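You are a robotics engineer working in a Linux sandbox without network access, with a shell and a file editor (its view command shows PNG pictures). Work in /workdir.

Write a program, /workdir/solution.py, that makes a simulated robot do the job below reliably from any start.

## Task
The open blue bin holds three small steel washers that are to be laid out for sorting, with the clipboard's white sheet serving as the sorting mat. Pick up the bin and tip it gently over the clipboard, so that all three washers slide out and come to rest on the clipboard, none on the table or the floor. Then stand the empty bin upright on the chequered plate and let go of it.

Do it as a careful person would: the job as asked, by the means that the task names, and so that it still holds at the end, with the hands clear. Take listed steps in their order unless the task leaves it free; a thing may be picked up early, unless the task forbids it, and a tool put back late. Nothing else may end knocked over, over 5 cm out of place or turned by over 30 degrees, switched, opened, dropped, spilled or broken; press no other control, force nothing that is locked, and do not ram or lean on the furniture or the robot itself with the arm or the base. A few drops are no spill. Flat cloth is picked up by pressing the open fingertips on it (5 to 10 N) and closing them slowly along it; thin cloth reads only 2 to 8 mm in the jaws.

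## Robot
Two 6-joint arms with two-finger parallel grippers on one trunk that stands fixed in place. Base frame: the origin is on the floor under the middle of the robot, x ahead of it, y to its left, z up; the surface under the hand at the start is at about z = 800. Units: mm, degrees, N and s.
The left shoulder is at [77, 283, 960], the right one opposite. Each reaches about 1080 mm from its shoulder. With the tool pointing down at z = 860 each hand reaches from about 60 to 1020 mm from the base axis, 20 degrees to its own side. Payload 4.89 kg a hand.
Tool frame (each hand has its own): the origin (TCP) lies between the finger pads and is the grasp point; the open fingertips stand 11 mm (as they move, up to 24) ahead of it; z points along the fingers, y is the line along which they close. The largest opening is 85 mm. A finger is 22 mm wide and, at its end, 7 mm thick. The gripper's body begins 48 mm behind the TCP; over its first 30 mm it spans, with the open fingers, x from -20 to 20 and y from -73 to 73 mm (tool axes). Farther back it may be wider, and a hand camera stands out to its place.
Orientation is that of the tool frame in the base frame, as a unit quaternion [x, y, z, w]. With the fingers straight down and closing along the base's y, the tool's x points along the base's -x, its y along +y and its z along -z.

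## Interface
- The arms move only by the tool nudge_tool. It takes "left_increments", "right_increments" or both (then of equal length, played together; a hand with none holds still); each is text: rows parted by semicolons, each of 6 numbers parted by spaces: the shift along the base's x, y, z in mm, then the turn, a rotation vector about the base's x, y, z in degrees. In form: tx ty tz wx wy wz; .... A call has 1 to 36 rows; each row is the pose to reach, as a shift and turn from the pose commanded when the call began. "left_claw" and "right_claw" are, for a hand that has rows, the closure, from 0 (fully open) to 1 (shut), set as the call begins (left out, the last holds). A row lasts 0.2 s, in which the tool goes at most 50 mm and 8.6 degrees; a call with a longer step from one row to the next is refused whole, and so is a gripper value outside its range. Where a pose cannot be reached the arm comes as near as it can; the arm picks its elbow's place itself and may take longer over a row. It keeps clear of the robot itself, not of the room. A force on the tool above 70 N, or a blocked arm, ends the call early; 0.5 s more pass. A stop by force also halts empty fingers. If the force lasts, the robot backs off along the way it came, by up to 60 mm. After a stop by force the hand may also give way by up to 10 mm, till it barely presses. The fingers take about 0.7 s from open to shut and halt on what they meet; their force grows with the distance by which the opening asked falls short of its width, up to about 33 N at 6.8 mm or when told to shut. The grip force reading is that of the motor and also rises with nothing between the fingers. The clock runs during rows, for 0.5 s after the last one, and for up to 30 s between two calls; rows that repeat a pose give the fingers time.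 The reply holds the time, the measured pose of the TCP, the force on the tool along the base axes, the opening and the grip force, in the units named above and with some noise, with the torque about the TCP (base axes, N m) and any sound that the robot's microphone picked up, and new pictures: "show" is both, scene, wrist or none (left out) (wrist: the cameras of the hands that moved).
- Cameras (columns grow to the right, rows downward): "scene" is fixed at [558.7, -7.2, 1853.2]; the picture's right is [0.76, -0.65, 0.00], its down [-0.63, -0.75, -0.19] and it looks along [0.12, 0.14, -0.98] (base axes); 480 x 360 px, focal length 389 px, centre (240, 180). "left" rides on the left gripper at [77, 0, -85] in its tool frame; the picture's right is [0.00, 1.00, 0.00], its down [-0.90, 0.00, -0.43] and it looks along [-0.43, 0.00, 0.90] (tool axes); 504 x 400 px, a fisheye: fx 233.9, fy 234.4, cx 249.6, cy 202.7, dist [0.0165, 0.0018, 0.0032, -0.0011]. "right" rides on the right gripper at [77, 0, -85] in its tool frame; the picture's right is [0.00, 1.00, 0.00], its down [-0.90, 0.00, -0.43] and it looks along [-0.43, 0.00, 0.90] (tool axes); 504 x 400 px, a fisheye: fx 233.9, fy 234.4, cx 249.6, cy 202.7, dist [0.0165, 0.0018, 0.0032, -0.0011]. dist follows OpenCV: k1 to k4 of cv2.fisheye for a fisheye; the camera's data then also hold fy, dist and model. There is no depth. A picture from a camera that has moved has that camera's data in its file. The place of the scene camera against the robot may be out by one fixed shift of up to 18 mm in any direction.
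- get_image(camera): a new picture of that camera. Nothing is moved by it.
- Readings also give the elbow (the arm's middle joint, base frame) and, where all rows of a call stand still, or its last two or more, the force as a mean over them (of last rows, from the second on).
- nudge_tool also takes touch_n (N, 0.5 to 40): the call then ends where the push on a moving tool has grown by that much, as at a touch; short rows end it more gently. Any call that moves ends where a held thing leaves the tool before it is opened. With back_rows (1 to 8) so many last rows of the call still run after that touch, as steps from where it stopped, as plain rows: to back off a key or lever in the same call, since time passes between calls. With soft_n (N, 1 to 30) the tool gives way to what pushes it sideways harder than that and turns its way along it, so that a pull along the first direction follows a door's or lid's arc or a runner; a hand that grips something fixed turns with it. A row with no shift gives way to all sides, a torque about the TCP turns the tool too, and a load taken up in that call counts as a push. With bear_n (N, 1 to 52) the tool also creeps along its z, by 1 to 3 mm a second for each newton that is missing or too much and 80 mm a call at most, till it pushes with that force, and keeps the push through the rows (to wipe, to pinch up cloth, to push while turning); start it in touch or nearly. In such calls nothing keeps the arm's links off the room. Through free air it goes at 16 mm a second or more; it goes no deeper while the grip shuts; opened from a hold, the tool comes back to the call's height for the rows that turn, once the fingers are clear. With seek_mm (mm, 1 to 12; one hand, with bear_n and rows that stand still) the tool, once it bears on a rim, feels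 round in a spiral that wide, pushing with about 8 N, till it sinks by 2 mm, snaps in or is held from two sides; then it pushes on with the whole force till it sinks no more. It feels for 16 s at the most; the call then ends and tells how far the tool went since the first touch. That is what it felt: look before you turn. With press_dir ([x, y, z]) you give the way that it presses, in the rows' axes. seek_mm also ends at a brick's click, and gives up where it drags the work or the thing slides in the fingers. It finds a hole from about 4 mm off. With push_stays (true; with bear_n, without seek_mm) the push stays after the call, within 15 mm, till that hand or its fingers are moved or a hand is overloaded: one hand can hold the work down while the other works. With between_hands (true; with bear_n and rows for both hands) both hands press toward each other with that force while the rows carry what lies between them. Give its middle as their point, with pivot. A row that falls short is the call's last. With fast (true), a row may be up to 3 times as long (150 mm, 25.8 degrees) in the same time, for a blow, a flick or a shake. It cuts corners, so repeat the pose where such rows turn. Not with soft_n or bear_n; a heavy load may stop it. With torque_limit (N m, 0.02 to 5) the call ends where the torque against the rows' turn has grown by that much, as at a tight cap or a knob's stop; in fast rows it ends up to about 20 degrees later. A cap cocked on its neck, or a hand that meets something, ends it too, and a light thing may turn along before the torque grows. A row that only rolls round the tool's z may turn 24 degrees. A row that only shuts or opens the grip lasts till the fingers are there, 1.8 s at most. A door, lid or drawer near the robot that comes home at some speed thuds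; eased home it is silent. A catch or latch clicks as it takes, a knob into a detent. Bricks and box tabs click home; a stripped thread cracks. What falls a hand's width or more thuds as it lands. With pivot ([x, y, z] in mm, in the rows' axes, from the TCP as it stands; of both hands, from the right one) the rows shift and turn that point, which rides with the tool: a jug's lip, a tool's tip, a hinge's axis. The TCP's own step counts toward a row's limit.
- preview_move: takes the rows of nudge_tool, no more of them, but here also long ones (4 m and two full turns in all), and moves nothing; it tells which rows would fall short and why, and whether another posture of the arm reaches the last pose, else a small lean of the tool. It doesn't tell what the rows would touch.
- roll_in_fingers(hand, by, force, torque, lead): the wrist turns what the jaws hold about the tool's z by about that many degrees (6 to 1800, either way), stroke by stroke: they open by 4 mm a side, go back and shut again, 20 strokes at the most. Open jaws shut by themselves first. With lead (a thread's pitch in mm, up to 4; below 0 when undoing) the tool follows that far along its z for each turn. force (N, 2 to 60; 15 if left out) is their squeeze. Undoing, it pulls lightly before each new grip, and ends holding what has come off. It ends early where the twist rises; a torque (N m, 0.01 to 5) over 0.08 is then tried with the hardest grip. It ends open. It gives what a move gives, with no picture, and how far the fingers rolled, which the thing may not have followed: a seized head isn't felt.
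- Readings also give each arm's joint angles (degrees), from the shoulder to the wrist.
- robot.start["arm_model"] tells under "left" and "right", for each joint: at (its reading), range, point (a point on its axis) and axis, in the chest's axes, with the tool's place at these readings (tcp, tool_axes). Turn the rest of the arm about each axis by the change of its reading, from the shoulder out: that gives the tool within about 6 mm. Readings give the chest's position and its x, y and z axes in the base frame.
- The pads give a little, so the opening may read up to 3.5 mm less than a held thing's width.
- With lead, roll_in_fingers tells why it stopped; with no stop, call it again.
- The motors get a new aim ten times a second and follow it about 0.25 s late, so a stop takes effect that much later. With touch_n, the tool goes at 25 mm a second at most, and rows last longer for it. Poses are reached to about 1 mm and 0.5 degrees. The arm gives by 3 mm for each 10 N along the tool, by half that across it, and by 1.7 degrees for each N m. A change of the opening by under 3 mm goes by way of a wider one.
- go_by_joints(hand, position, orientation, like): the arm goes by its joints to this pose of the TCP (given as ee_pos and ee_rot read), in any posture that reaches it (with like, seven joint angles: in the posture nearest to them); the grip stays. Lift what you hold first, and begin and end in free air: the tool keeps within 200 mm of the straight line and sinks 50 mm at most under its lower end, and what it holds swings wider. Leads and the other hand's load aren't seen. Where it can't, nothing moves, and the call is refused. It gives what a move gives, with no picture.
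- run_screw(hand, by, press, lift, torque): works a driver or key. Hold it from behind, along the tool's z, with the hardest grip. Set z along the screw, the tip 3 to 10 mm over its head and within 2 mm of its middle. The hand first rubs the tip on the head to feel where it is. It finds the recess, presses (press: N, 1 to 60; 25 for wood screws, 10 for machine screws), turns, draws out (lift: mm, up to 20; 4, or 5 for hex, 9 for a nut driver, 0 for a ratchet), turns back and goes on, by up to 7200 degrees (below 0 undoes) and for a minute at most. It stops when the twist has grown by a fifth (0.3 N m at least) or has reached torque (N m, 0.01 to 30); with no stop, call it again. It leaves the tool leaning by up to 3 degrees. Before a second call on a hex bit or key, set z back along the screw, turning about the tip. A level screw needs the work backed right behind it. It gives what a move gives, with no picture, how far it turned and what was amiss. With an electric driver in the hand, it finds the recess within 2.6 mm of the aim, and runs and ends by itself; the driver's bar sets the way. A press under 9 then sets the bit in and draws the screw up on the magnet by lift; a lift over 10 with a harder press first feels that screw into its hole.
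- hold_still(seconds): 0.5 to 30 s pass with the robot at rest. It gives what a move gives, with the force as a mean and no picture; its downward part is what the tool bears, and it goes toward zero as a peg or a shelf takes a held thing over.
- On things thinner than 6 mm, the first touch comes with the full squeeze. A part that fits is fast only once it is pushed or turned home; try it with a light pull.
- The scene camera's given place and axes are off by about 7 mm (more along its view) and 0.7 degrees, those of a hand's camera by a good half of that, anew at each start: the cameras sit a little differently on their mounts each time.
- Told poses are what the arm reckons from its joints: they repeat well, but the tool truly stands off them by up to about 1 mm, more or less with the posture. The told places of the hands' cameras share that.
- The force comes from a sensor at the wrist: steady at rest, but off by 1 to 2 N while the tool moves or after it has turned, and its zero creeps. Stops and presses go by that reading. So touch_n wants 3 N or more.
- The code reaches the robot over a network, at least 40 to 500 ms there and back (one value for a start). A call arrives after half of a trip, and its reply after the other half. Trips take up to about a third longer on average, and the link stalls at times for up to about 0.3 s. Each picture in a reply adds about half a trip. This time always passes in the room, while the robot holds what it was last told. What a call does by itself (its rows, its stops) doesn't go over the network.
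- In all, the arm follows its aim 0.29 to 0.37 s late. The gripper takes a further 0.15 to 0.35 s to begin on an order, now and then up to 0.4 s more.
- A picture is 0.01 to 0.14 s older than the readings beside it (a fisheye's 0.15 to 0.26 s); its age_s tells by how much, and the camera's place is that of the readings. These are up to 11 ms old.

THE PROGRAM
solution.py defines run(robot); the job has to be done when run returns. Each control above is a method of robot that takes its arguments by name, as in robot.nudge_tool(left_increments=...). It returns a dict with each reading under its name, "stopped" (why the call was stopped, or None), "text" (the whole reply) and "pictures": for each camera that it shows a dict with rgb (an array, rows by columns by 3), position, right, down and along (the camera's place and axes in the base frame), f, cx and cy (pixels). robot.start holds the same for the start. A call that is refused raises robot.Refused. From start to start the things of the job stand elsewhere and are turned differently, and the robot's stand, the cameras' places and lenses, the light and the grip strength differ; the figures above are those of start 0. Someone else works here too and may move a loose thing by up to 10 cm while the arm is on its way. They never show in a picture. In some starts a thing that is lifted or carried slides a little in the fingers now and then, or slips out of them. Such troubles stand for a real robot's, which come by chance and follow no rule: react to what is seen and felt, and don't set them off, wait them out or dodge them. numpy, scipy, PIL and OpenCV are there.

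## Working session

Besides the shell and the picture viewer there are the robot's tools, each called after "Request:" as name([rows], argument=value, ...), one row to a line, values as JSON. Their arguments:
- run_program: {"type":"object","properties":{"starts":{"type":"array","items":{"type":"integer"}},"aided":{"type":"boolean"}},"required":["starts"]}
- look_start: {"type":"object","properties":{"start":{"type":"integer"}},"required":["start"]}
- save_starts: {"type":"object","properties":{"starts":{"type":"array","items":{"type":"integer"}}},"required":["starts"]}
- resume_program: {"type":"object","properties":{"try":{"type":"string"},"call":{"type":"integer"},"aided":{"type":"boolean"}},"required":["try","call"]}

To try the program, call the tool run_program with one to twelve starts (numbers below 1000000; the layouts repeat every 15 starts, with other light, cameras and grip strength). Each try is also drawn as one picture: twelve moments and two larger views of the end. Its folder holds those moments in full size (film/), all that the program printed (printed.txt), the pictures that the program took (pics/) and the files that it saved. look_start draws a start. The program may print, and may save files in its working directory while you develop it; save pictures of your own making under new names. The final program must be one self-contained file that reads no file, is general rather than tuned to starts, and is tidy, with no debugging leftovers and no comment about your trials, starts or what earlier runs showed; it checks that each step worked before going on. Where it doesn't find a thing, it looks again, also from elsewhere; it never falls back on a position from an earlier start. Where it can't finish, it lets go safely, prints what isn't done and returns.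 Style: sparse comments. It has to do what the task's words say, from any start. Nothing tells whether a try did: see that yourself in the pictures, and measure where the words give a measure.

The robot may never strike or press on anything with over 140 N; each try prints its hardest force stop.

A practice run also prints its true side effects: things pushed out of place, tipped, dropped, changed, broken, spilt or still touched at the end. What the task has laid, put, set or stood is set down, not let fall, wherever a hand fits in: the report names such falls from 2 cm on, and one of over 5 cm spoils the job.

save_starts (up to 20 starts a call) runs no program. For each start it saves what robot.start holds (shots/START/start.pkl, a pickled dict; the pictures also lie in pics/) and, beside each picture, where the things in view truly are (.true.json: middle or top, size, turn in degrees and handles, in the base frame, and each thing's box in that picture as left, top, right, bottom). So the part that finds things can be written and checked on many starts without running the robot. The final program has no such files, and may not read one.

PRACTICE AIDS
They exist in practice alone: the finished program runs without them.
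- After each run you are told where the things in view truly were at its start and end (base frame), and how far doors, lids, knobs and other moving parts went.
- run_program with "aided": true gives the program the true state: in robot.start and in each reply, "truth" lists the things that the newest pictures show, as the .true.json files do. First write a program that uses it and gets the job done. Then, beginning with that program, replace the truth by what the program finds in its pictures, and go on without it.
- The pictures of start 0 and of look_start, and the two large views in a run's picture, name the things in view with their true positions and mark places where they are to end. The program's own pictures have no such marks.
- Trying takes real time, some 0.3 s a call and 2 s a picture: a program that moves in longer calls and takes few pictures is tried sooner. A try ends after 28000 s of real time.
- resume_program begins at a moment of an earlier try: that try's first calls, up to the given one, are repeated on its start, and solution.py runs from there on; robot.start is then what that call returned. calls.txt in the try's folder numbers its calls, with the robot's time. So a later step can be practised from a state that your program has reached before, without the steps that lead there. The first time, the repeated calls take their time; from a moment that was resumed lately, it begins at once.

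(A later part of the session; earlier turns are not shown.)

```bash
cd /workdir && cat src/e_arm.py src/f_plan.py
```

```text
# The left arm's geometry; the right arm is its mirror image.
PAN_AXIS = np.array([60.0, 420.0, 960.0])
UPPER_ARM, FOREARM, SIDE_STEP, WRIST_STEP, HAND_LENGTH = 425.0, 392.0, 134.0, 100.0, 242.0
TOOL_AT_ZERO = np.array([[-1.0, 0, 0], [0, 0, -1], [0, -1, 0]])
LOWEST = np.array([-100, -55, 0, -60, 10, -173])
HIGHEST = np.array([100, 108, 160, 265, 166, 173])
PARKED = np.array([-5.0, -30, 100, 100, 90, 0])

# Spheres (x, y, z, radius) that cover the column, upper arm, forearm, two wrist links and the hand.
LINK_SPHERES = [
    [(0, 0, -110, 70), (0, 0, 0, 68), (0, -80, 0, 64), (0, -150, 0, 66)],
    [(0, -138, z, 56) for z in range(70, 400, 60)] + [(0, y, UPPER_ARM, 63) for y in (-150, -80, -15)],
    [(0, -7, z, 46) for z in range(80, 360, 52)],
    [(0, y, 0, 47) for y in (12, -40, -90)] + [(x, -SIDE_STEP, 0, 47) for x in (-20, 35)],
    [(0, 0, z, 46) for z in (-262, -215, -165)],
    [(0, 0, -115, 43), (0, 0, -72, 38), (84, 0, -103, 32)],
]
RADII = np.array([sphere[3] for link in LINK_SPHERES for sphere in link], float)
LINK_OF = np.array([i for i, link in enumerate(LINK_SPHERES) for _ in link])
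SELF_PAIRS = np.argwhere(LINK_OF[None] - LINK_OF[:, None] >= np.where(LINK_OF == 1, 2, 3)[:, None]).T


def mirrored(hand, poses):
    mirror = np.diag([1.0, OUTWARD[hand], 1, 1])
    return mirror @ poses @ mirror


def joints_for(hand, poses):
    """Joint angles with the elbow up, and how much reach is left over."""
    poses = mirrored(hand, poses)
    R = poses[:, :3, :3]
    wrist = poses[:, :3, 3] - HAND_LENGTH * R[:, :, 2] - PAN_AXIS
    radius = np.hypot(wrist[:, 0], wrist[:, 1])
    pan = -np.degrees(np.arctan2(wrist[:, 1], wrist[:, 0]) + np.arcsin(np.minimum(1, SIDE_STEP / radius)))
    M = turn(2, pan) @ R @ TOOL_AT_ZERO.T
    pitch = np.arctan2(M[:, 0, 1], M[:, 2, 1])
    out = np.sqrt(np.maximum(radius ** 2 - SIDE_STEP ** 2, 0)) - WRIST_STEP * np.cos(pitch)
    up = wrist[:, 2] + WRIST_STEP * np.sin(pitch)
    span = np.hypot(out, up)
    elbow = np.arccos(np.clip((span ** 2 - UPPER_ARM ** 2 - FOREARM ** 2) / (2 * UPPER_ARM * FOREARM), -1, 1))
    lift = np.arctan2(out, up) - np.arctan2(FOREARM * np.sin(elbow), UPPER_ARM + FOREARM * np.cos(elbow))
    bend = wrap(np.degrees(lift + elbow - pitch) - 103) + 103
    swing, roll = np.arccos(np.clip(M[:, 1, 1], -1, 1)), np.arctan2(M[:, 1, 0], -M[:, 1, 2])
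    q = np.column_stack([pan, np.degrees(lift), np.degrees(elbow), bend, np.degrees(swing), np.degrees(roll)])
    return q, np.minimum(UPPER_ARM + FOREARM - span, radius - SIDE_STEP - 40)


def arm_at(hand, q):
    """Tool poses and sphere centres for rows of joint angles."""
    column = frame(turn(2, -q[:, 0]), PAN_AXIS)
    upper = column @ frame(turn(1, q[:, 1]), [0, 0, 0])
    fore = upper @ frame(turn(1, q[:, 2]), [0, 0, UPPER_ARM])
    wrist = fore @ frame(turn(1, -q[:, 3]), [0, 0, FOREARM])
    tool = (wrist @ frame(turn(0, q[:, 4]) @ turn(1, q[:, 5]) @ TOOL_AT_ZERO, [WRIST_STEP, -SIDE_STEP, 0])
            @ shift(z=HAND_LENGTH))
    spheres = [apply(link, np.array(own)[:, :3]) for link, own in zip((column, upper, fore, wrist, tool, tool), LINK_SPHERES)]
    return mirrored(hand, tool), np.concatenate(spheres, 1) * [1, OUTWARD[hand], 1]


def other(hand):
    return HANDS[1 - HANDS.index(hand)]


def gap_to_bin(bins, points):
    local = apply(inv(bins), points) - BIN_MIDDLE
    return norm(np.maximum(np.abs(local) - [BIN_L, BIN_W, BIN_H / 2], 0), axis=-1)


CARRY = TABLE + 46
HOVER = 70.0
# Place along the wall, lean of the tool, and what the poorer hold or view costs.
GRASPS = ((-15, 38, 0), (-40, 38, 0.7), (-15, 45, 1), (-20, 30, 0.7), (-60, 38, 2), (-40, 45, 1.7), (-40, 22, 2.5))
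LAST_TILT = 122.0
IMPOSSIBLE = np.inf


def grasp(side, along, lean):
    """Tool pose in the bin's frame: astride a side wall, leaning back, the palm on the rim, the camera looking in."""
    depth = np.interp(lean, (22, 30, 38, 45), (40, 35.5, 30.5, 21.5))
    return frame(turn(1, 180 - lean) @ turn(2, 180), [along, side * WALL_Y, BIN_H - depth])


def at_height(bins, heights):
    bins = bins.copy()
    bins[:, 2, 3] += heights - apply(bins, BIN_CORNERS)[..., 2].min(1)
    return bins


def levelling(pose):
    """Bin poses that take it to carrying height and turn it level about its middle."""
    tilt = np.degrees(np.arctan2(-pose[2, 0], pose[2, 2]))
    R = turn(2, yaw_of(pose)) @ turn(1, np.linspace(tilt, 0, 2 + int(abs(tilt) / 6))[int(abs(tilt) < 20):])
    return at_height(frame(R, apply(pose, BIN_MIDDLE) - R @ BIN_MIDDLE), CARRY)


def pouring(sheet, yaw, lag, tilts):
    """Bin poses for these tilts: from lag away, the lip comes down close to the sheet, just short of its middle."""
    tilts = np.atleast_1d(tilts).astype(float)
    R = turn(2, yaw) @ turn(1, tilts)
    lip = apply(sheet, [0, -15, 0]) - 30 * turn(2, yaw)[:, 0]
    anchor = np.column_stack([np.interp(tilts, (30, 90), (0, BIN_L)), 0 * tilts, LIP_H + 0 * tilts])
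    origin = lip - np.einsum("nij,nj->ni", R, anchor) + np.outer(np.interp(tilts, (0, 80), (1, 0)), lag)
    return at_height(frame(R, origin), np.interp(tilts, (70, 88, 99), (CARRY, SHEET_TOP + 22, SHEET_TOP + 10)))


def carrying(start, end, long_way, detour):
    """Level bin poses from start to end, bowed sideways by detour."""
    swing = wrap(yaw_of(end) - yaw_of(start))
    swing -= 360 * np.sign(swing) * long_way
    travel = end[:3, 3] - start[:3, 3]
    count = int(max(1, (norm(travel) + 2 * abs(detour)) / 25, abs(swing) / 5)) + 1
    t = np.arange(1, count + 1) / count
    sideways = np.cross([0, 0, 1], travel) / (norm(travel) + 1e-6)
    places = start[:3, 3] + np.outer(t, travel) + np.outer(np.sin(np.pi * t) * detour, sideways)
    return frame(turn(2, yaw_of(start) + t * swing), places), abs(swing) / 150 + abs(detour) / 150


class Planner:
    """Costs and choices for one hand, with the other hand parked."""

    def __init__(self, hand, post, things):
        self.hand = hand
        across = [pose[1, 3] for pose in things] + ([] if post is None else [post[1]])
        self.sides = min(-480, min(across) - 100), max(480, max(across) + 100)
        self.obstacles = np.column_stack([arm_at(other(hand), PARKED[None])[1][0], RADII + 15])
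        if post is not None:
            stack = [(*post, z, POST_RADIUS + 25) for z in np.linspace(TABLE + 20, TABLE + POST_HEIGHT - 30, 4)]
            self.obstacles = np.vstack([self.obstacles, stack])

    def cost(self, tools, bins=None):
        """Grows as the path nears a joint limit, the end of reach or a collision."""
        q, reach = joints_for(self.hand, tools)
        room = np.minimum(q - LOWEST, HIGHEST - q)[:, [0, 1, 3, 4, 5]].min()
        room = min(room, HIGHEST[2] - q[:, 2].max())
        if room < 0 or reach.min() < 4 or np.abs(np.diff(q, axis=0)).max(initial=0) > 35:
            return IMPOSSIBLE
        spheres = arm_at(self.hand, q)[1]
        moving, radii = spheres[:, LINK_OF > 0], RADII[LINK_OF > 0]
        a, b = SELF_PAIRS
        gaps = [(norm(spheres[:, a] - spheres[:, b], axis=-1) - RADII[a] - RADII[b]).min() - 10,
                (moving[..., 2] - radii).min() - PLATE_TOP,
                (cdist(moving.reshape(-1, 3), self.obstacles[:, :3]) - self.obstacles[:, 3]
                 - np.tile(radii, len(q))[:, None]).min()]
        if bins is not None:
            gaps.append((gap_to_bin(bins, spheres[:, LINK_OF < 5]) - RADII[LINK_OF < 5]).min() - 15)
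            gaps.append((gap_to_bin(bins, self.obstacles[:, :3]) - self.obstacles[:, 3]).min())
        if min(gaps) < 0:
            return IMPOSSIBLE
        across = spheres[:, LINK_OF > 1, 1]
        beside = max(self.sides[0] - across.min(), across.max() - self.sides[1])
        shortfall = np.maximum(0, 1 - np.array([room / 20, reach.min() / 25, *np.divide(gaps, 50)]))
        return (shortfall ** 2).sum() + max(0, beside / 80) ** 2

    def free_move(self, start, end, standing=None):
        """Cost and tool path between two poses, through the joints, raised where something is in the way."""
        q0, q1 = joints_for(self.hand, np.array([start, end]))[0]
        t = np.linspace(0, 1, int(np.abs(q1 - q0).max() / 5) + 4)[:, None]
        direct = arm_at(self.hand, q0 + t * (q1 - q0))[0]
        direct[-1] = end
        options = []
        for rise in (160, 100, 50, 0):
            tools = direct.copy()
            tools[:, 2, 3] += rise * np.sqrt(np.sin(np.pi * t[:, 0]).clip(0))
            cost = self.cost(tools[1:]) + rise / 500
            if standing is not None and cost < IMPOSSIBLE:
                spheres = arm_at(self.hand, joints_for(self.hand, tools[1:])[0])[1]
                fingers = apply(tools[1:], [[0, -45, 0], [0, 45, 0]])
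                gap = min((gap_to_bin(standing, spheres) - RADII).min(), gap_to_bin(standing, fingers).min() - 18)
                cost += IMPOSSIBLE if gap < 3 else max(0, 1 - gap / 25)
            options.append((cost, tools[1:]))
        return min(options, key=lambda option: option[0])

    def carry(self, grip, start, end):
        best = IMPOSSIBLE, None
        for detours in ((0,), (-120, 120, -240, 240)):
            for long_way in (0, 1):
                for detour in detours:
                    bins, cost = carrying(start, end, long_way, detour)
                    if cost < best[0]:
                        best = min(best, (cost + self.cost(bins @ grip, bins), bins), key=lambda option: option[0])
            if best[0] < IMPOSSIBLE:
                break
        return best

    def hover(self, standing, grip):
        """A pose clear of the bin's rim: straight off it or back along the fingers, whichever is easier."""
        options = standing @ shift(z=HOVER) @ grip, standing @ grip @ shift(z=-HOVER / max(-grip[2, 2], 0.6))
        return min(options, key=lambda pose: self.cost(pose[None]))

    def inward(self, pose):
        way = (PAN_AXIS * [1, OUTWARD[self.hand], 0] - pose[:3, 3]) * [1, 1, 0]
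        return way / norm(way)

    def standing_places(self, grip, plate):
        """Reachable poses on the plate, best first: on its middle and along it where that can be done."""
        options = []
        for short in (0, 12, 24, 38, 52):
            for angle in range(0, 360, 15):
                pose = flat(*(plate[:3, 3] + short * self.inward(plate)), yaw_of(plate) + angle)
                bins = np.array([shift(z=CARRY - PLATE_TOP) @ pose, pose])
                askew = min(abs(wrap(angle, 180)), 45)
                cost = self.cost(bins @ grip, bins) + short / 7 + (askew > 0) * (2 + askew / 30)
                if cost < IMPOSSIBLE:
                    options.append((cost, pose))
            if options and min(cost for cost, _ in options) < (short + 12) / 7:
                break
        return sorted(options, key=lambda option: option[0])

    def to_plate(self, grip, start, places):
        """Cost, carrying path and final pose of the bin."""
        best = IMPOSSIBLE, None, None
        for cost, pose in places[:12]:
            if cost >= best[0]:
                break
            more, bins = self.carry(grip, start, shift(z=CARRY - PLATE_TOP) @ pose)
            best = min(best, (cost + more, bins, pose), key=lambda option: option[0])
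        return best

    def to_sheet(self, grip, start, sheet, places, bound=IMPOSSIBLE):
        """Cost, carrying path, and direction and lag of the pour, with the way on to the plate counted in."""
        options = []
        for yaw in yaw_of(start) + np.arange(0, 360, 15):
            for lag in (0, 80, 160, 260):
                way = yaw, lag * self.inward(sheet)
                bins = pouring(sheet, *way, np.linspace(0, LAST_TILT, 13))
                cost = self.cost(bins @ grip, bins)
                options.append((cost + lag / 80 + 0.2 * np.cos(np.radians(yaw - yaw_of(sheet))) ** 2, way, bins[0]))
                if cost < 1:
                    break
        best = bound, None, None
        floor = places[0][0] if places else 0
        for cost, way, over in sorted(options, key=lambda option: option[0]):
            if cost + floor >= best[0]:
                break
            more, bins = self.carry(grip, start, over)
            if cost + more + floor < best[0]:
                more += min(self.to_plate(grip, over, places)[0], floor + 12)
                best = min(best, (cost + more, bins, way), key=lambda option: option[0])
        return best


def choose_grasp(standing, sheet, plate, post, poured):
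    """The hand's planner and the grasp that do the rest of the job most easily."""
    lift = np.array([standing, *levelling(standing)])
    options = []
    for hand in HANDS:
        planner = Planner(hand, post, (standing, sheet, plate))
        for side in (1, -1):
            for along, lean, strain in GRASPS:
                grip = grasp(side, along, lean)
                cost = planner.cost(np.array([planner.hover(standing, grip), *lift @ grip]), np.array([standing, *lift])) + strain
                if cost < IMPOSSIBLE:
                    places = planner.standing_places(grip, plate)
                    options.append((cost + (places[0][0] if places else 20), cost, planner, grip, places))
    best = IMPOSSIBLE, None, None
    for least, cost, planner, grip, places in sorted(options, key=lambda option: option[0]):
        if least >= best[0]:
            break
        if poured:
            cost += min(planner.to_plate(grip, lift[-1], places)[0], 30)
        else:
            cost += planner.to_sheet(grip, lift[-1], sheet, places, best[0] - cost)[0] + (0 if places else 20)
        if cost < best[0] - 1e-6:
            best = cost, planner, grip
    return best[1:]
```

```bash
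cd /workdir && cat src/g_job.py
```

```text
class Unfinished(Exception):
    """The job cannot go on."""


class Regrasp(Exception):
    """The hand is empty; the bin has to be looked for and picked up anew."""


CAMERAS = ("scene", *HANDS)
AJAR = 0.4
SURE = 0.25  # score of a flat thing that is seen beyond doubt


class Job:
    def __init__(self, robot):
        self.robot, self.state = robot, robot.start
        self.bin = self.sheet = self.plate = self.post = self.home = self.tipped_yaw = None
        self.planner = self.grip = self.first_grip = self.gripper = None
        self.camera_shift = {hand: np.zeros(3) for hand in HANDS}
        self.tipped = self.poured = self.placed = False
        self.washers = 0

    # Motion

    def tool(self, hand=None):
        hand = hand or self.planner.hand
        return frame(Rotation.from_quat(self.state[f"{hand}_ee_rot"]).as_matrix(), self.state[f"{hand}_ee_pos"])

    def holding(self):
        return 1.0 < self.state[f"{self.planner.hand}_finger_gap"] < 12

    def follow(self, poses, hand=None, mm=35.0, degrees=6.0, claw=None, **guards):
        """Move through the poses; returns why the move ended early, or None."""
        hand = hand or self.planner.hand
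        path = [self.tool(hand)]
        for pose in poses:
            path.extend(line(path[-1], pose, mm, degrees))
        path = path[1:]
        while path:
            start, rows = self.tool(hand), []
            while path and len(rows) < 36 and norm(rotvec(start, path[0])) < 172:
                goal = path.pop(0)
                rows.append(" ".join(f"{v:.2f}" for v in (*goal[:3, 3] - start[:3, 3], *rotvec(start, goal))))
            order = {f"{hand}_increments": "; ".join(rows), **({} if claw is None else {f"{hand}_claw": claw})}
            try:
                self.state = self.robot.nudge_tool(**order, **guards)
            except self.robot.Refused as refusal:
                return f"refused: {refusal}"
            if self.state["stopped"]:
                return self.state["stopped"]
            distance, angle = apart(self.tool(hand), goal)
            if distance > 10 or angle > 5:
                return "fell short"
        return None

    def set_claw(self, closure):
        self.follow([self.tool()] * 4, claw=closure)

    def travel(self, planner, goal, claw=None):
        """Take an empty hand to a pose through free air."""
        start = self.tool(planner.hand)
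        cost, path = planner.free_move(start, goal, self.bin)
        if cost == IMPOSSIBLE:
            raised = shift(z=70) @ start
            self.follow([raised], planner.hand, claw=claw)
            path = planner.free_move(self.tool(planner.hand), goal, self.bin)[1]
        stopped = self.follow(path, planner.hand, 45, 8, claw)
        trace("travel", planner.hand, cost, stopped)
        return stopped

    def park(self, hand):
        goal = arm_at(hand, PARKED[None])[0][0]
        known = [pose for pose in (self.bin, self.sheet, self.plate, goal) if pose is not None]
        for _ in range(3):
            if apart(self.tool(hand), goal)[0] < 15 or not self.travel(Planner(hand, self.post, known), goal):
                return
        raise Unfinished(f"the {hand} hand could not be moved out of the way")

    # Seeing

    def view(self, camera, picture):
        arms = []
        for hand in HANDS:
            tool, spheres = arm_at(hand, np.delete(self.state[f"{hand}_joint angles"], 2)[None])
            arms += [np.column_stack([spheres[0], RADII]), [*apply(tool[0], [0, 0, -25]), 50]]
        if camera in HANDS:
            picture = {**picture, "position": picture["position"] + self.tool(camera)[:3, :3] @ self.camera_shift[camera]}
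        in_hand = self.grip is not None and camera == self.planner.hand
        return View(picture, np.vstack(arms), self.gripper if in_hand else None)

    def look(self, camera):
        return self.view(camera, self.robot.get_image(camera=camera)["pictures"][camera])

    def look_around(self):
        return [self.look(camera) for camera in CAMERAS]

    def survey(self, views):
        """Find what is missing; where something stays unseen, look again from elsewhere."""
        for outlook in (None, (15, 620, 330), (-25, 700, 230), "last"):
            if self.bin is None:
                pose, quality = find_bin(views, self.tipped_yaw)
                trace("find bin", quality, pose)
                self.bin = pose if quality > 0.45 else None
            for name, kind in FLATS.items():
                if getattr(self, name) is None:
                    score, pose = find_flat(kind, views)
                    trace("find", name, score, pose)
                    setattr(self, name, pose if score > SURE else None)
            if self.post is None:
                self.post = find_post(views)
            missing = [name for name in ("bin", *FLATS) if getattr(self, name) is None]
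            if not missing:
                return
            if outlook == "last":
                raise Unfinished("could not find the " + " or the ".join(missing))
            for hand in HANDS:
                if outlook is None:
                    self.park(hand)
                else:
                    yaw, x, y = np.multiply(outlook, [OUTWARD[hand], 1, OUTWARD[hand]])
                    self.follow([frame(turn(2, yaw) @ turn(1, -20) @ DOWN, [x, y, 1230])], hand)
            views = self.look_around()

    def track(self, name, views):
        """Update the pose of the sheet or the plate, or forget it if in doubt; returns how far it has moved."""
        kind, old = FLATS[name], getattr(self, name)
        if old is None:
            return np.inf
        stayed, pose = refine_flat(kind, views, old, 12)
        moved, elsewhere = find_flat(kind, views, old[:2, 3], 112)
        if moved > stayed + 0.12:
            pose = elsewhere if moved > SURE else None
        elif stayed < SURE:
            pose = old if stayed > -0.2 else None
        setattr(self, name, pose)
        trace("track", name, stayed, moved, pose)
        return np.inf if pose is None else moved_by(old, pose, kind.period)

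    def refit_bin(self):
        """Refit the resting bin from the hand's camera; returns how far it was from where it was thought to be."""
        old = self.bin
        outline = Outline(self.look(self.planner.hand), apply(old, BIN_MIDDLE), 300)
        pose, quality = fit_bin([outline], old, STANDING if tilt_of(old) < 45 else ON_END, BIN_MIDDLE)
        trace("refit", quality, pose)
        if quality < 0.45:
            self.bin = None
            return np.inf
        self.bin = pose
        return moved_by(old, pose)

    def held(self):
        return self.tool() @ inv(self.grip)

    def check_hold(self, view):
        """Measure anew how the bin sits in the fingers."""
        expected, pivot = self.held(), self.grip[:3, 3]
        outlines = [Outline(view, apply(expected, BIN_MIDDLE), 400)]
        pose, quality = fit_bin(outlines, expected, IN_FINGERS, pivot)
        if quality < 0.6:
            for angle in (-40, -20, 20, 40):
                R = turn(1, angle)
                retry = fit_bin(outlines, expected @ frame(R, pivot - R @ pivot), IN_FINGERS, pivot)
                pose, quality = max((pose, quality), retry, key=lambda fit: fit[1])
        if quality > 0.4:
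            self.grip = inv(pose) @ self.tool()
        trace("hold", quality, self.held(), self.grip, self.state["left_finger_gap"])

    def slid(self, mm, degrees):
        return self.grip[2, 3] - self.first_grip[2, 3] > mm or apart(self.grip, self.first_grip)[1] > degrees

    def inspect(self, name):
        """Check the hold, and return how far the sheet or the plate has moved."""
        views = self.look_around()
        self.check_hold(views[CAMERAS.index(self.planner.hand)])
        distance = self.track(name, views)
        if distance == np.inf:
            self.start_over()
        return distance

    # Handling the bin

    def pick_up(self):
        planner, grip = choose_grasp(self.bin, self.sheet, self.plate, self.post, self.poured)
        if planner is None:
            raise Unfinished("no grasp of the bin is within reach")
        self.planner, self.placed = planner, False
        trace("grasp", planner.hand, grip, self.bin, self.sheet, self.plate, self.post)
        self.park(other(planner.hand))
        if self.travel(planner, planner.hover(self.bin, grip), AJAR):
            raise Regrasp
        off = self.refit_bin()
        if off > 30:
            raise Regrasp
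        path = [planner.hover(self.bin, grip), self.bin @ shift(z=12) @ grip, self.bin @ shift(z=-10) @ grip]
        if off > 8:
            self.follow(path[:1], mm=20)
        touched = self.follow(path[1:], mm=5, touch_n=4)
        short = (inv(self.bin) @ self.tool())[2, 3] - grip[2, 3]
        trace("down", bool(touched), short, self.tool()[2, 3])
        if short > 14 or self.refit_bin() > 12:
            self.follow(path[:1])
            raise Regrasp

        self.set_claw(1.0)
        view, tool = self.look(planner.hand), self.tool()
        seen, quality = fit_bin([Outline(view, apply(self.bin, BIN_MIDDLE), 400)], self.bin, IN_FINGERS, grip[:3, 3])
        trace("closed", quality, seen, inv(seen) @ tool, self.state["left_finger_gap"])
        if quality < 0.45 or not self.holding():
            self.set_claw(AJAR)
            self.follow(path[:1])
            self.bin = None
            raise Regrasp
        # The fingers and the palm tell where the wall and the rim are, and so how far the camera is off.
        self.grip = inv(seen) @ tool
        self.grip[1, 3] = grip[1, 3]
        if touched:
            self.grip[2, 3] = grip[2, 3]
        self.camera_shift[planner.hand] += (inv(self.grip) @ inv(seen) @ tool)[:3, 3]
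        self.first_grip, self.gripper, self.bin = self.grip, view.gripper, None
        if self.home is None:
            self.home = self.held()

    def carry(self, bins, mm=45.0, degrees=8.0, **guards):
        """Move the held bin through the poses; if it falls, get clear of it."""
        stopped = self.follow(np.asarray(bins) @ self.grip, mm=mm, degrees=degrees, **guards)
        if stopped:
            trace("stopped", stopped[:100])
        if not self.holding():
            self.bin, self.grip = self.held(), None
            self.tipped_yaw = yaw_of(self.bin)
            self.follow([shift(*70 * self.bin[:3, 2] + [0, 0, 30]) @ self.tool()], mm=15)
            self.park(self.planner.hand)
            self.bin = None
            raise Regrasp
        return stopped

    def level(self):
        """Bring the bin level at carrying height, unless it is there; returns that pose."""
        path = levelling(self.held())
        distance, angle = apart(self.held(), path[-1])
        if distance > 8 or angle > 5:
            self.carry(path, mm=15)
        return path[-1]

    def lower(self, top, bottom):
        """Lower the level bin till it touches something between the two heights; returns whether it did."""
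        pose = levelling(self.held())[-1]
        self.carry([shift(z=top - CARRY) @ pose], mm=10)
        return bool(self.carry([shift(z=bottom - CARRY) @ pose], mm=3, touch_n=4))

    def release(self):
        self.bin, grip, self.grip = self.held(), self.grip, None
        self.set_claw(AJAR)
        self.follow([self.planner.hover(self.bin, grip)], mm=15)

    def set_aside(self):
        """Stand the bin on the clipboard while that is empty, else where it first stood, and let go."""
        pose = self.level()
        over_sheet = self.sheet is not None and not self.tipped and norm((pose - self.sheet)[:2, 3]) < 60
        if not over_sheet and norm((pose - self.home)[:2, 3]) > 30:
            options = [self.planner.carry(self.grip, pose, flat(*self.home[:2, 3], CARRY, yaw_of(end)))
                       for end in (pose, self.home)]
            cost, bins = min(options, key=lambda option: option[0])
            if cost < IMPOSSIBLE:
                self.carry(bins)
                self.check_hold(self.look(self.planner.hand))
        self.lower(PLATE_TOP + 8, TABLE - 12)
        self.release()

    def start_over(self):
        self.set_aside()
        raise Regrasp

    # Steps of the job

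    def bring_to_sheet(self):
        """Carry the bin to where the pour begins; returns the pour's direction and lag."""
        self.level()
        self.inspect("sheet")
        for _ in range(3):
            if self.slid(13, 10):
                break
            places = self.planner.standing_places(self.grip, self.plate)
            cost, bins, way = self.planner.to_sheet(self.grip, self.level(), self.sheet, places)
            trace("to sheet", cost, way)
            if bins is None:
                break
            stopped = self.carry(bins)
            if self.inspect("sheet") < 20 and not stopped and not self.slid(13, 10):
                return way
        self.start_over()

    def tip(self, way, first, last, step, lift=0.0, **guards):
        tilts = np.linspace(first, last, 1 + int(abs(last - first) / step))[1:]
        return self.carry(shift(z=lift) @ pouring(self.sheet, *way, tilts), mm=30, **guards)

    def pour(self):
        """One try at tipping the washers out; it is broken off if the sheet moves or the hold grows poor."""
        way = self.bring_to_sheet()
        for first, last in ((0, 40), (40, 76)):
            stopped = self.tip(way, first, last, 4)
            if self.inspect("sheet") > 20 or stopped:
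                return
            rest = pouring(self.sheet, *way, np.linspace(last, 114, 8))
            if self.slid(32, 25) or self.planner.cost(rest @ self.grip, rest) == IMPOSSIBLE:
                self.start_over()
        self.tipped = True
        for last in (116, LAST_TILT):
            self.tip(way, 76, last, 2, touch_n=8)
            self.check_hold(self.look(self.planner.hand))
            reached = tilt_of(self.held())
            self.tip(way, reached, 76, 5, lift=12)
            view = self.look(self.planner.hand)
            self.check_hold(view)
            self.washers = count_washers(view, self.sheet)
            trace("washers", self.washers, reached)
            if self.washers >= 3:
                break
        self.poured = self.washers >= 3 or reached > 112
        self.tip(way, 76, 0, 7)

    def put_on_plate(self):
        self.level()
        self.inspect("plate")
        for _ in range(3):
            places = self.planner.standing_places(self.grip, self.plate)
            cost, bins, pose = self.planner.to_plate(self.grip, self.level(), places)
            trace("to plate", cost, pose)
            if bins is None:
                break
            stopped = self.carry(bins)
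            if self.inspect("plate") > 20 or stopped:
                continue
            touched = self.lower(PLATE_TOP + 10, PLATE_TOP - 7)
            trace("lowered", touched, self.held())
            if not touched:
                self.plate = None
                break
            self.release()
            return
        self.start_over()

    def check_result(self):
        """Look at the bin on the plate and at the washers, and take the hand away."""
        hand, rested = self.planner.hand, self.bin
        self.refit_bin()
        self.bin, seen = rested, self.bin
        outward = -self.planner.inward(self.sheet)
        above = frame(turn(2, np.degrees(np.arctan2(outward[1], outward[0]))) @ DOWN,
                      self.sheet[:3, 3] + 50 * outward + [0, 0, 190])
        self.travel(self.planner, above)
        views = self.look_around()
        if self.track("sheet", views) < np.inf:
            self.washers = count_washers(views[CAMERAS.index(hand)], self.sheet)
        self.park(hand)
        self.track("plate", self.look_around())
        self.bin = seen
        if seen is None or self.plate is None:
            self.survey(self.look_around())
        off = np.abs(apply(inv(self.plate), self.bin[:3, 3]))
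        trace("result", self.washers, off, self.bin)
        self.placed = tilt_of(self.bin) < 4 and (off < [*PLATE - 35, 14]).all()

    def do(self):
        views = [self.view(camera, self.state["pictures"][camera]) for camera in CAMERAS]
        for _ in range(10):
            self.survey(views)
            try:
                self.pick_up()
                for _ in range(3):
                    if not self.poured:
                        self.pour()
                if not self.poured:
                    self.start_over()
                self.put_on_plate()
                self.check_result()
                if self.placed:
                    return
            except Regrasp:
                trace("regrasp")
            views = self.look_around()
            for name in FLATS:
                self.track(name, views)
        raise Unfinished("too many tries failed")

    def let_go(self):
        try:
            if self.grip is not None:
                self.set_aside()
            if self.planner is not None:
                self.park(self.planner.hand)
        except (Regrasp, Unfinished):
            pass


def run(robot):
    job = Job(robot)
    try:
        job.do()
    except Unfinished as reason:
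        job.let_go()
        print(f"Stopped: {reason}.")
    if not job.poured:
        print("Not done: the washers have not been tipped onto the clipboard.")
    elif job.washers < 3:
        print(f"Not confirmed: only {job.washers} of 3 washers were seen on the clipboard.")
    if not job.placed:
        print("Not done: the bin does not stand on the plate.")
```

```bash
cd /workdir && ls runs | tail -30; cat data.py; cat summ.py; ls runs/015_start27; cat runs/015_start27/trace.txt | tail -50
```

```text
010_start5
010_start6
011_start10
011_start13
011_start14
011_start7
011_start8
011_start9
012_start0
013_start0
013_start10
013_start12
013_start13
013_start3
013_start5
013_start7
013_start9
014_start10
015_start15
015_start16
015_start17
015_start18
015_start19
015_start20
015_start21
015_start22
015_start23
015_start24
015_start26
015_start27
from sol import *
from cam import loadpic
import glob,re,os
MOUNT=np.array([[0,1,0],[-.9,0,-.43],[-.43,0,.9]])
def tool_of(p):
    R=Rotation.from_matrix(np.array([p['right'],p['down'],p['along']]).T@MOUNT).as_matrix()
    return frame(R,np.array(p['position'])-R@[77,0,-85])
def arms_of(L,R):
    out=[]
    for h,p in (('left',L),('right',R)):
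        T=tool_of(p);q=joints_for(h,T[None])[0]
        out.append(np.column_stack([arm_at(h,q)[1][0],RADII]))
    return np.vstack(out)
def triples(d):
    fs=sorted(glob.glob(d+'/pics/*.png'))
    for i,f in enumerate(fs):
        if f.endswith('scene.png') and not os.path.basename(f).startswith('000') and i+2<len(fs):
            S,L,R=[loadpic(x) for x in fs[i:i+3]]
            yield os.path.basename(f)[:3],S,L,R
def true_flats(d):
    t=open(d+'/printed.txt').read();o={}
    for k,n,z in (('clip','clipboard',SHEET_TOP),('plate','chequered',PLATE_TOP)):
        m=re.search(r'TRUE '+n+r' \[([-\d.]+), ([-\d.]+), [-\d.]+\] ([-\d.]+)',t)
        o[k]=flat(float(m[1]),float(m[2]),z,float(m[3]))
    return o
import sys,re,glob
for d in sorted(glob.glob('runs/%s_*'%sys.argv[1]),key=lambda d:int(d.split('start')[1])):
    L=open(d+'/trace.txt').read().splitlines();o=[]
    last=None
    for l in L:
        w=l.split()
        if len(w)>2 and w[2]=='down': o.append('down %s %s z%s'%(w[3][0],w[4],w[5]))
        if len(w)>2 and w[2]=='hold':
            m=re.findall(r'<([-\d]+) ([-\d]+) ([-\d.]+) y([-\d.]+) t([-\d.]+)',l)
            g=[float(x) for x in m[-1]];t=float(m[0][4]) if len(m)>1 else 0
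            if last and (abs(g[2]-last[2])>4 or abs(g[0]-last[0])>5 or abs(g[4]-last[4])>3): o.append('[t%.0f x%+.0f z%+.0f r%+.0f]'%(t,g[0]-last[0],g[2]-last[2],g[4]-last[4]))
            if float(w[3])<.7:o.append('q'+w[3])
            last=g
        if len(w)>2 and w[2]=='closed': 
            g=[float(x) for x in re.findall(r'<([-\d]+) ([-\d]+) ([-\d.]+) y([-\d.]+) t([-\d.]+)',l)[-1]];last=None
            if float(w[3])<.7:o.append('closedq'+w[3])
        if 'regrasp' in l: o.append('REGRASP@'+w[0])
        if 'left the tool' in l: o.append('OUT')
        if 'fell short' in l: o.append('SHORT')
        if 'refused' in l: o.append('REFUSED')
        if len(w)>2 and w[2]=='washers' : o.append('w%s/%.0f'%(w[3],float(w[4])))
        if len(w)>2 and w[2]=='result' : o.append('W%s'%(w[3]))
        if len(w)>2 and w[2]=='track' and w[-1]=='None': o.append('LOST-'+w[3])
        if len(w)>2 and w[2]=='lowered': o.append('low '+w[3][0]+' '+w[6])
    for n in ('clipboard','chequered'):
        k=[l for l in L if 'TRUE '+n in l]
        if len(k)>1: o.append('MOVED-'+n)
    print(d[5:],' '.join(o))
calls.txt
film
film.png
log.pkl
pics
printed.txt
solution.py
trace.txt
           TRUE parts bin [671.0, 173.0, 879.0] -90.0 9
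           TRUE parts bin [674.0, 183.0, 863.0] -91.0 0
 48.5 #32 stopped stopped in row 12 (left hand): the force on the tool changed by as much as was asked; the commanded 
 52.3 #34 regrasp
 52.3 #37 track sheet 1.36 1.36 <650 -232 y-115>
 52.3 #37 track plate 0.69 0.69 <346 24 y91>
 52.3 #37 grasp left <-15 72 93.9 y-180.0 t142.0 r0.0> <670 183 802.2 y178.0 t0.4 r-0.4> <650 -232 y-115> <346 24 y91> [338.5, -436.5]
 55.5 #38 travel left 0.29 None
 55.5 #39 refit 1.00 <670 182 799.9 y179.0 t0.4 r-0.4>
 59.7 #40 down True 0.48 893.90
 59.7 #41 refit 0.99 <670 182 799.7 y179.0 t0.3 r-0.3>
 62.4 #43 closed 1.00 <670 182 799.8 y178.6 t0.5 r-0.2> <-15 72 94.4 y-179.5 t141.8 r0.7> 3.20
           TRUE parts bin [674.0, 181.0, 905.0] -91.0 2
 64.1 #47 hold 0.99 <669 179 842.9 y178.9 t1.8 r1.8> <-15 72 94.8 y-179.8 t141.9 r1.6> 3.20
 64.1 #47 track sheet 1.30 1.30 <646 -232 y-115>
 64.1 #47 to sheet 3.00 (403.86 [-0.0, 0.0, -0.0])
           TRUE parts bin [608.0, -249.0, 903.0] 134.0 2
 71.6 #51 hold 1.00 <612 -248 840.3 y43.7 t1.6 r-0.8> <-13 73 102.0 y-179.6 t142.5 r1.1> 3.20
 71.6 #51 track sheet 0.20 0.20 <646 -232 y-115>
           TRUE parts bin [596.0, -261.0, 968.0] 134.0 40
 75.7 #55 hold 0.92 <568 -288 916.5 y43.8 t40.5 r0.0> <-14 73 103.3 y-179.8 t142.2 r1.1> 2.80
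 75.7 #55 track sheet 0.55 0.55 <654 -232 y-114>
           TRUE parts bin [600.0, -264.0, 968.0] 133.0 76
 79.3 #59 hold 0.96 <556 -307 948.1 y43.8 t76.1 r0.1> <-14 73 103.0 y-179.9 t142.4 r1.3> 3.20
 79.3 #59 track sheet 0.43 0.43 <650 -236 y-114>
           TRUE parts bin [650.0, -217.0, 949.0] 133.0 115
 85.5 #61 hold 0.89 <607 -259 972.7 y43.9 t115.4 r0.1> <-15 73 103.6 y-179.9 t142.9 r1.0> 3.20
           TRUE parts bin [597.0, -268.0, 980.0] 133.0 73
 87.8 #63 hold 0.97 <553 -311 957.1 y44.1 t73.7 r-0.3> <-15 73 104.5 y-179.9 t145.3 r1.0> 3.20
 87.8 #63 washers 3 115.38
           TRUE parts bin [612.0, -252.0, 910.0] 134.0 3
 91.0 #67 hold 1.00 <616 -249 847.5 y43.8 t2.2 r0.3> <-13 73 102.6 y-179.6 t147.6 r1.1> 3.20
 91.0 #67 track plate 0.97 0.97 <350 24 y91>
 91.0 #67 to plate 0.31 <350 24 y91>
           TRUE parts bin [349.0, 21.0, 908.0] -178.0 1
 95.8 #71 hold 1.00 <348 24 845.9 y91.1 t0.7 r0.4> <-14 72 102.0 y-179.5 t147.2 r1.3> 3.20
 95.8 #71 track plate 0.04 0.04 <350 24 y91>
           TRUE parts bin [349.0, 21.0, 893.0] -178.0 1
           TRUE parts bin [350.0, 21.0, 883.0] -178.0 0
 99.5 #73 stopped stopped in row 6 (left hand): the force on the tool changed by as much as was asked; the commanded p
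 99.5 #73 lowered True <349 24 820.9 y91.0 t0.3 r-0.3>
103.5 #76 refit 0.96 <350 24 820.4 y91.5 t0.6 r-0.5>
107.6 #78 travel left inf fell short
107.6 #81 track sheet 1.05 1.05 <650 -232 y-115>
110.4 #83 travel left inf fell short
112.3 #85 travel left inf fell short
114.2 #87 travel left inf fell short
116.1 #89 travel left inf fell short
117.9 #91 travel left inf fell short
119.8 #93 travel left inf fell short
```

```bash
cd /workdir && python3 -c "
import pickle
L=pickle.load(open('runs/015_start27/log.pkl','rb'))
for n,name,k,r in L[-30:]:
    if name=='nudge_tool':
        rows=[v for a,v in k.items() if 'incr' in a][0].split(';')
        print(n,name,len(rows),rows[-1],r['stopped'],r['left_joint angles'],r['left_ee_pos'])
"; cat runs/015_start27/calls.txt | tail -20
```

```text
64 nudge_tool 10  -17.95 -17.15 -49.86 51.35 -52.92 0.01 None [52.1, 50.1, 0.0, 51.2, 98.0, 124.4, -82.4] [553.4, -208.1, 949.9]
68 nudge_tool 16  -275.84 217.89 -1.26 -2.17 0.60 47.16 None [54.8, 16.8, 0.0, 98.5, 87.9, 107.9, -29.1] [277.1, 9.6, 948.6]
72 nudge_tool 2  -0.31 -0.36 -16.60 0.51 -0.44 -0.00 None [55.1, 18.2, 0.0, 99.4, 89.8, 108.5, -28.4] [276.7, 8.8, 932.3]
73 nudge_tool 6  0.09 0.44 -17.30 -0.16 0.02 0.13 stopped in row 6 (left hand): the force on the tool changed by as much as was asked; the commanded pose now lies on the row's line, as far along as the tool got [55.1, 18.7, 0.0, 100.4, 91.5, 108.5, -28.3] [277.1, 9.2, 922.5]
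74 nudge_tool 4  0.00 0.00 0.00 0.00 0.00 0.00 None [55.1, 18.8, 0.0, 100.3, 91.3, 108.5, -28.3] [277.2, 9.3, 922.3]
75 nudge_tool 5  -0.46 -0.20 70.20 -0.08 -0.08 -0.02 None [55.1, 14.8, 0.0, 94.3, 81.4, 108.5, -28.4] [276.9, 9.3, 993.1]
77 nudge_tool 2  0.00 0.00 70.00 0.00 0.00 0.00 None [55.1, 12.5, 0.0, 86.8, 71.7, 108.5, -28.4] [277.1, 9.3, 1062.2]
78 nudge_tool 22  406.34 -282.48 -67.20 -31.70 -10.90 38.90 None [49.2, 50.5, 0.0, 1.5, 35.2, 101.5, -20.4] [428.9, -138.6, 1215.3]
82 nudge_tool 2  0.00 0.00 70.00 0.00 0.00 0.00 None [49.2, 50.5, 0.0, 1.2, 35.1, 101.5, -20.4] [428.7, -138.3, 1217.8]
83 nudge_tool 25  5.06 456.49 84.75 -33.06 -41.66 69.98 None [49.0, 49.6, 0.0, 2.3, 35.6, 101.4, -20.7] [429.4, -135.5, 1222.1]
84 nudge_tool 2  0.00 0.00 70.00 0.00 0.00 0.00 None [48.9, 48.9, 0.0, 3.2, 36.1, 101.4, -20.7] [429.1, -134.4, 1223.8]
85 nudge_tool 24  4.66 452.59 78.75 -32.93 -41.16 69.96 None [48.7, 49.1, 0.0, 2.0, 35.6, 101.2, -20.4] [429.3, -132.9, 1228.3]
86 nudge_tool 2  0.00 0.00 70.00 0.00 0.00 0.00 None [48.7, 49.3, 0.0, 1.4, 35.1, 101.2, -20.5] [429.0, -132.2, 1230.2]
87 nudge_tool 25  4.76 450.39 72.35 -32.43 -40.69 69.61 None [48.6, 49.2, 0.0, 1.2, 35.0, 101.2, -20.6] [429.3, -130.2, 1232.6]
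88 nudge_tool 2  0.00 0.00 70.00 0.00 0.00 0.00 None [48.6, 49.0, 0.0, 1.2, 34.9, 101.3, -20.6] [428.6, -129.2, 1234.9]
89 nudge_tool 25  5.16 447.39 67.65 -32.29 -40.56 69.59 None [48.4, 47.6, 0.0, 3.5, 36.3, 101.2, -20.8] [429.3, -127.6, 1238.0]
90 nudge_tool 2  0.00 0.00 70.00 0.00 0.00 0.00 None [48.4, 48.2, 0.0, 1.9, 35.4, 101.2, -20.9] [428.9, -126.8, 1240.0]
91 nudge_tool 25  4.86 444.99 62.55 -32.07 -40.07 69.67 None [48.3, 48.3, 0.0, 1.2, 35.0, 101.1, -20.6] [429.1, -125.1, 1242.6]
92 nudge_tool 2  0.00 0.00 70.00 0.00 0.00 0.00 None [48.2, 48.1, 0.0, 1.2, 35.0, 101.1, -20.6] [428.9, -124.4, 1244.6]
93 nudge_tool 25  4.86 442.59 57.95 -31.81 -39.60 69.24 None [48.1, 47.8, 0.0, 1.2, 35.0, 101.1, -20.7] [428.9, -122.7, 1247.7]
74 101.8 s nudge_tool
75 103.5 s nudge_tool
76 103.6 s get_image
77 104.9 s nudge_tool
78 107.6 s nudge_tool
79 107.7 s get_image
80 107.8 s get_image
81 108.0 s get_image
82 109.5 s nudge_tool
83 110.4 s nudge_tool
84 111.3 s nudge_tool
85 112.3 s nudge_tool
86 113.2 s nudge_tool
87 114.2 s nudge_tool
88 115.1 s nudge_tool
89 116.1 s nudge_tool
90 117.0 s nudge_tool
91 117.9 s nudge_tool
92 118.8 s nudge_tool
93 119.8 s nudge_tool
```

```bash
cd /workdir && cat cam.py mont.py; ls runs/015_start15/pics | grep png | tr '\n' ' '; cat runs/015_start15/trace.txt | grep -v TRUE; cat runs/015_start15/pics/$(ls runs/015_start15/pics | grep json | tail -1)
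```

```text
from lib import *
import glob
def loadpic(f):
    d=json.load(open(f[:-4]+'.json'));d['rgb']=cv2.imread(f)[:,:,::-1].copy();return d
class Cam:
    def __init__(s,p):
        s.rgb=p['rgb'];s.pos=np.array(p['position'],float)
        s.R=Ro.from_matrix(np.array([p['right'],p['down'],p['along']],float).T).as_matrix()
        s.f=np.array([p['f'],p.get('fy',p['f'])]);s.c=np.array([p['cx'],p['cy']])
        s.k=np.array(p['dist']) if p.get('model')=='fisheye' else None
    def proj(s,X):
        v=(np.asarray(X,float)-s.pos)@s.R
        if s.k is None: return v[...,:2]/np.maximum(v[...,2:],1e-6)*s.f+s.c
        r=np.hypot(v[...,0],v[...,1])+1e-9;t=np.arctan2(r,v[...,2]);t2=t*t
        td=t*(1+t2*(s.k[0]+t2*(s.k[1]+t2*(s.k[2]+t2*s.k[3]))))
        return v[...,:2]*(td/r)[...,None]*s.f+s.c
    def ray(s,uv):
        m=(np.asarray(uv,float)-s.c)/s.f
        if s.k is None: v=np.concatenate([m,np.ones_like(m[...,:1])],-1)
        else:
            td=np.linalg.norm(m,axis=-1)+1e-9;t=td.copy()
            for _ in range(5):
                t2=t*t;t=td/(1+t2*(s.k[0]+t2*(s.k[1]+t2*(s.k[2]+t2*s.k[3]))))
            v=np.concatenate([m*(np.sin(t)/td)[...,None],np.cos(t)[...,None]],-1)
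        return (v/np.linalg.norm(v,axis=-1,keepdims=True))@s.R.T
    def onz(s,uv,z):
        d=s.ray(uv);return s.pos+d*((z-s.pos[2])/d[...,2])[...,None]
def tri(obs):
    A=np.zeros((3,3));b=np.zeros(3)
    for c,uv in obs:
        d=c.ray(uv);M=np.eye(3)-np.outer(d,d);A+=M;b+=M@c.pos
    return np.linalg.solve(A,b)
def truth(st):
    o={}
    for c in ['scene','left','right']:
        for t in json.load(open(f'shots/{st}/pics/000_{c}.true.json'))['things']:
            for n,k in [('parts bin','bin'),('clipboard','clip'),('chequered','plate'),('yellow','post'),('clamp knob','knob')]:
                if n in t['name']: o[k]=t
    return o
def start(st): return pickle.load(open(f'shots/{st}/start.pkl','rb'))
import sys,cv2,numpy as np,os
def mont(fs,out,cols=3,k=1):
    ims=[]
    for f in fs:
        im=cv2.imread(f) if isinstance(f,str) else f
        if k!=1: im=cv2.resize(im,None,fx=k,fy=k,interpolation=cv2.INTER_CUBIC if k>1 else cv2.INTER_AREA)
        if isinstance(f,str): cv2.putText(im,os.path.basename(f)[:-4],(3,15),0,.5,(0,255,255),1)
        ims.append(im)
    H=max(i.shape[0] for i in ims);W=max(i.shape[1] for i in ims)
    rows=-(-len(ims)//cols)
    M=np.zeros((rows*H,cols*W,3),'uint8')
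    for n,i in enumerate(ims): M[n//cols*H:n//cols*H+i.shape[0],n%cols*W:n%cols*W+i.shape[1]]=i
    cv2.imwrite(out,M)
if __name__=='__main__':
    d=sys.argv[1]
    mont([f'{d}/pics/{n}.png' for n in sys.argv[4:]],'v/m.png',int(sys.argv[2]),float(sys.argv[3]))
000_left.png 000_right.png 000_scene.png 006_left.png 010_left.png 012_left.png 015_scene.png 016_left.png 017_right.png 020_scene.png 021_left.png 022_right.png 024_scene.png 025_left.png 026_right.png 028_scene.png 029_left.png 030_right.png 033_left.png 035_left.png 038_scene.png 039_left.png 040_right.png 043_scene.png 044_left.png 045_right.png 051_left.png 054_scene.png 055_left.png 056_right.png 059_scene.png 060_left.png 061_right.png   0.0 #0 find bin 0.90 <726 -117 y0>
  0.0 #0 find sheet 1.06 <578 144 y4>
  0.0 #0 find plate 0.94 <962 196 y49>
  0.0 #0 grasp left <-15 72 93.9 y-180.0 t142.0 r0.0> <726 -117 y0> <578 144 y4> <962 196 y49> [1050.0, 505.0]
  6.4 #1 travel right 0.00 None
 15.1 #3 travel left 0.14 None
 15.1 #4 refit 0.98 <723 -121 809.0 y0.1 t0.4 r-0.1>
 22.3 #6 down True -8.32 894.30
 22.3 #7 refit 0.96 <724 -123 807.4 y-0.2 t0.5 r-0.5>
 25.5 #9 closed 0.87 <724 -124 808.0 y-1.1 t0.9 r-0.9> <-19 74 87.6 y-178.8 t141.3 r-0.3> 3.10
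 27.7 #13 hold 0.89 <726 -118 844.0 y-1.9 t0.9 r0.7> <-23 70 94.7 y-178.2 t140.6 r0.1> 3.10
 27.7 #13 track sheet 0.39 0.39 <574 136 y5>
 27.7 #13 to sheet 1.61 (88.11 [-0.0, 0.0, -0.0])
 34.7 #17 hold 0.91 <574 93 846.9 y88.3 t0.8 r0.3> <-26 70 93.1 y-178.0 t140.4 r0.2> 3.10
 34.7 #17 track sheet 0.12 0.12 <574 136 y5>
 39.7 #21 hold 0.75 <573 32 918.4 y88.1 t39.6 r-0.1> <-26 71 93.3 y-178.4 t140.0 r0.3> 2.80
 39.7 #21 track sheet 0.34 0.34 <582 136 y4>
 44.4 #25 hold 0.75 <580 7 941.5 y88.6 t71.9 r0.4> <-26 71 95.3 y-178.8 t144.2 r0.1> 3.10
 44.4 #25 track sheet 0.22 0.22 <582 136 y4>
 51.6 #27 hold 0.63 <582 84 977.3 y87.6 t116.5 r0.1> <-22 71 93.1 y-179.2 t144.1 r0.6> 3.10
 54.7 #29 hold 0.76 <580 6 948.6 y88.7 t71.2 r-0.4> <-26 72 97.1 y-178.8 t148.9 r-0.3> 3.10
 54.7 #29 washers 3 116.47
 58.5 #33 hold 0.88 <582 91 844.6 y87.8 t0.9 r0.8> <-28 72 96.7 y-178.8 t148.6 r0.5> 3.10
 58.5 #33 track plate 0.87 0.87 <954 184 y49>
 58.5 #33 to plate 0.26 <954 184 y49>
 64.4 #37 hold 0.93 <949 183 849.4 y50.7 t2.5 r2.4> <-23 74 89.8 y179.8 t147.2 r2.7> 3.10
 64.4 #37 track plate 0.02 0.03 <954 184 y49>
 69.2 #39 stopped stopped in row 4 (left hand): the force on the tool changed by as much as was asked; the commanded p
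 69.2 #39 lowered True <951 181 827.9 y50.5 t0.4 r-0.4>
 73.8 #42 refit 0.94 <950 182 823.2 y50.4 t0.8 r0.8>
 80.1 #43 travel left 0.10 None
 80.1 #46 track sheet 0.93 0.93 <582 140 y4>
 85.5 #47 travel left 0.00 None
 85.5 #50 track plate 0.03 0.04 <954 184 y49>
 85.5 #50 result 3 [3.9, 2.0, 3.2] <950 182 823.2 y50.4 t0.8 r0.8>
{"position": [324.6, -306.9, 1337.6], "right": [0.0879, 0.9961, 0.0035], "down": [0.5677, -0.053, 0.8215], "along": [0.8186, -0.0701, -0.5701], "f": 233.9, "cx": 249.6, "cy": 202.7, "fy": 234.4, "dist": [0.0165, 0.0018, 0.0032, -0.0011], "model": "fisheye", "age_s": 0.232}
```

```bash
cd /workdir && python3 mont.py runs/015_start15 3 1 029_left 033_left 035_left 039_left 055_left 059_scene
```

```text
(no output)
```

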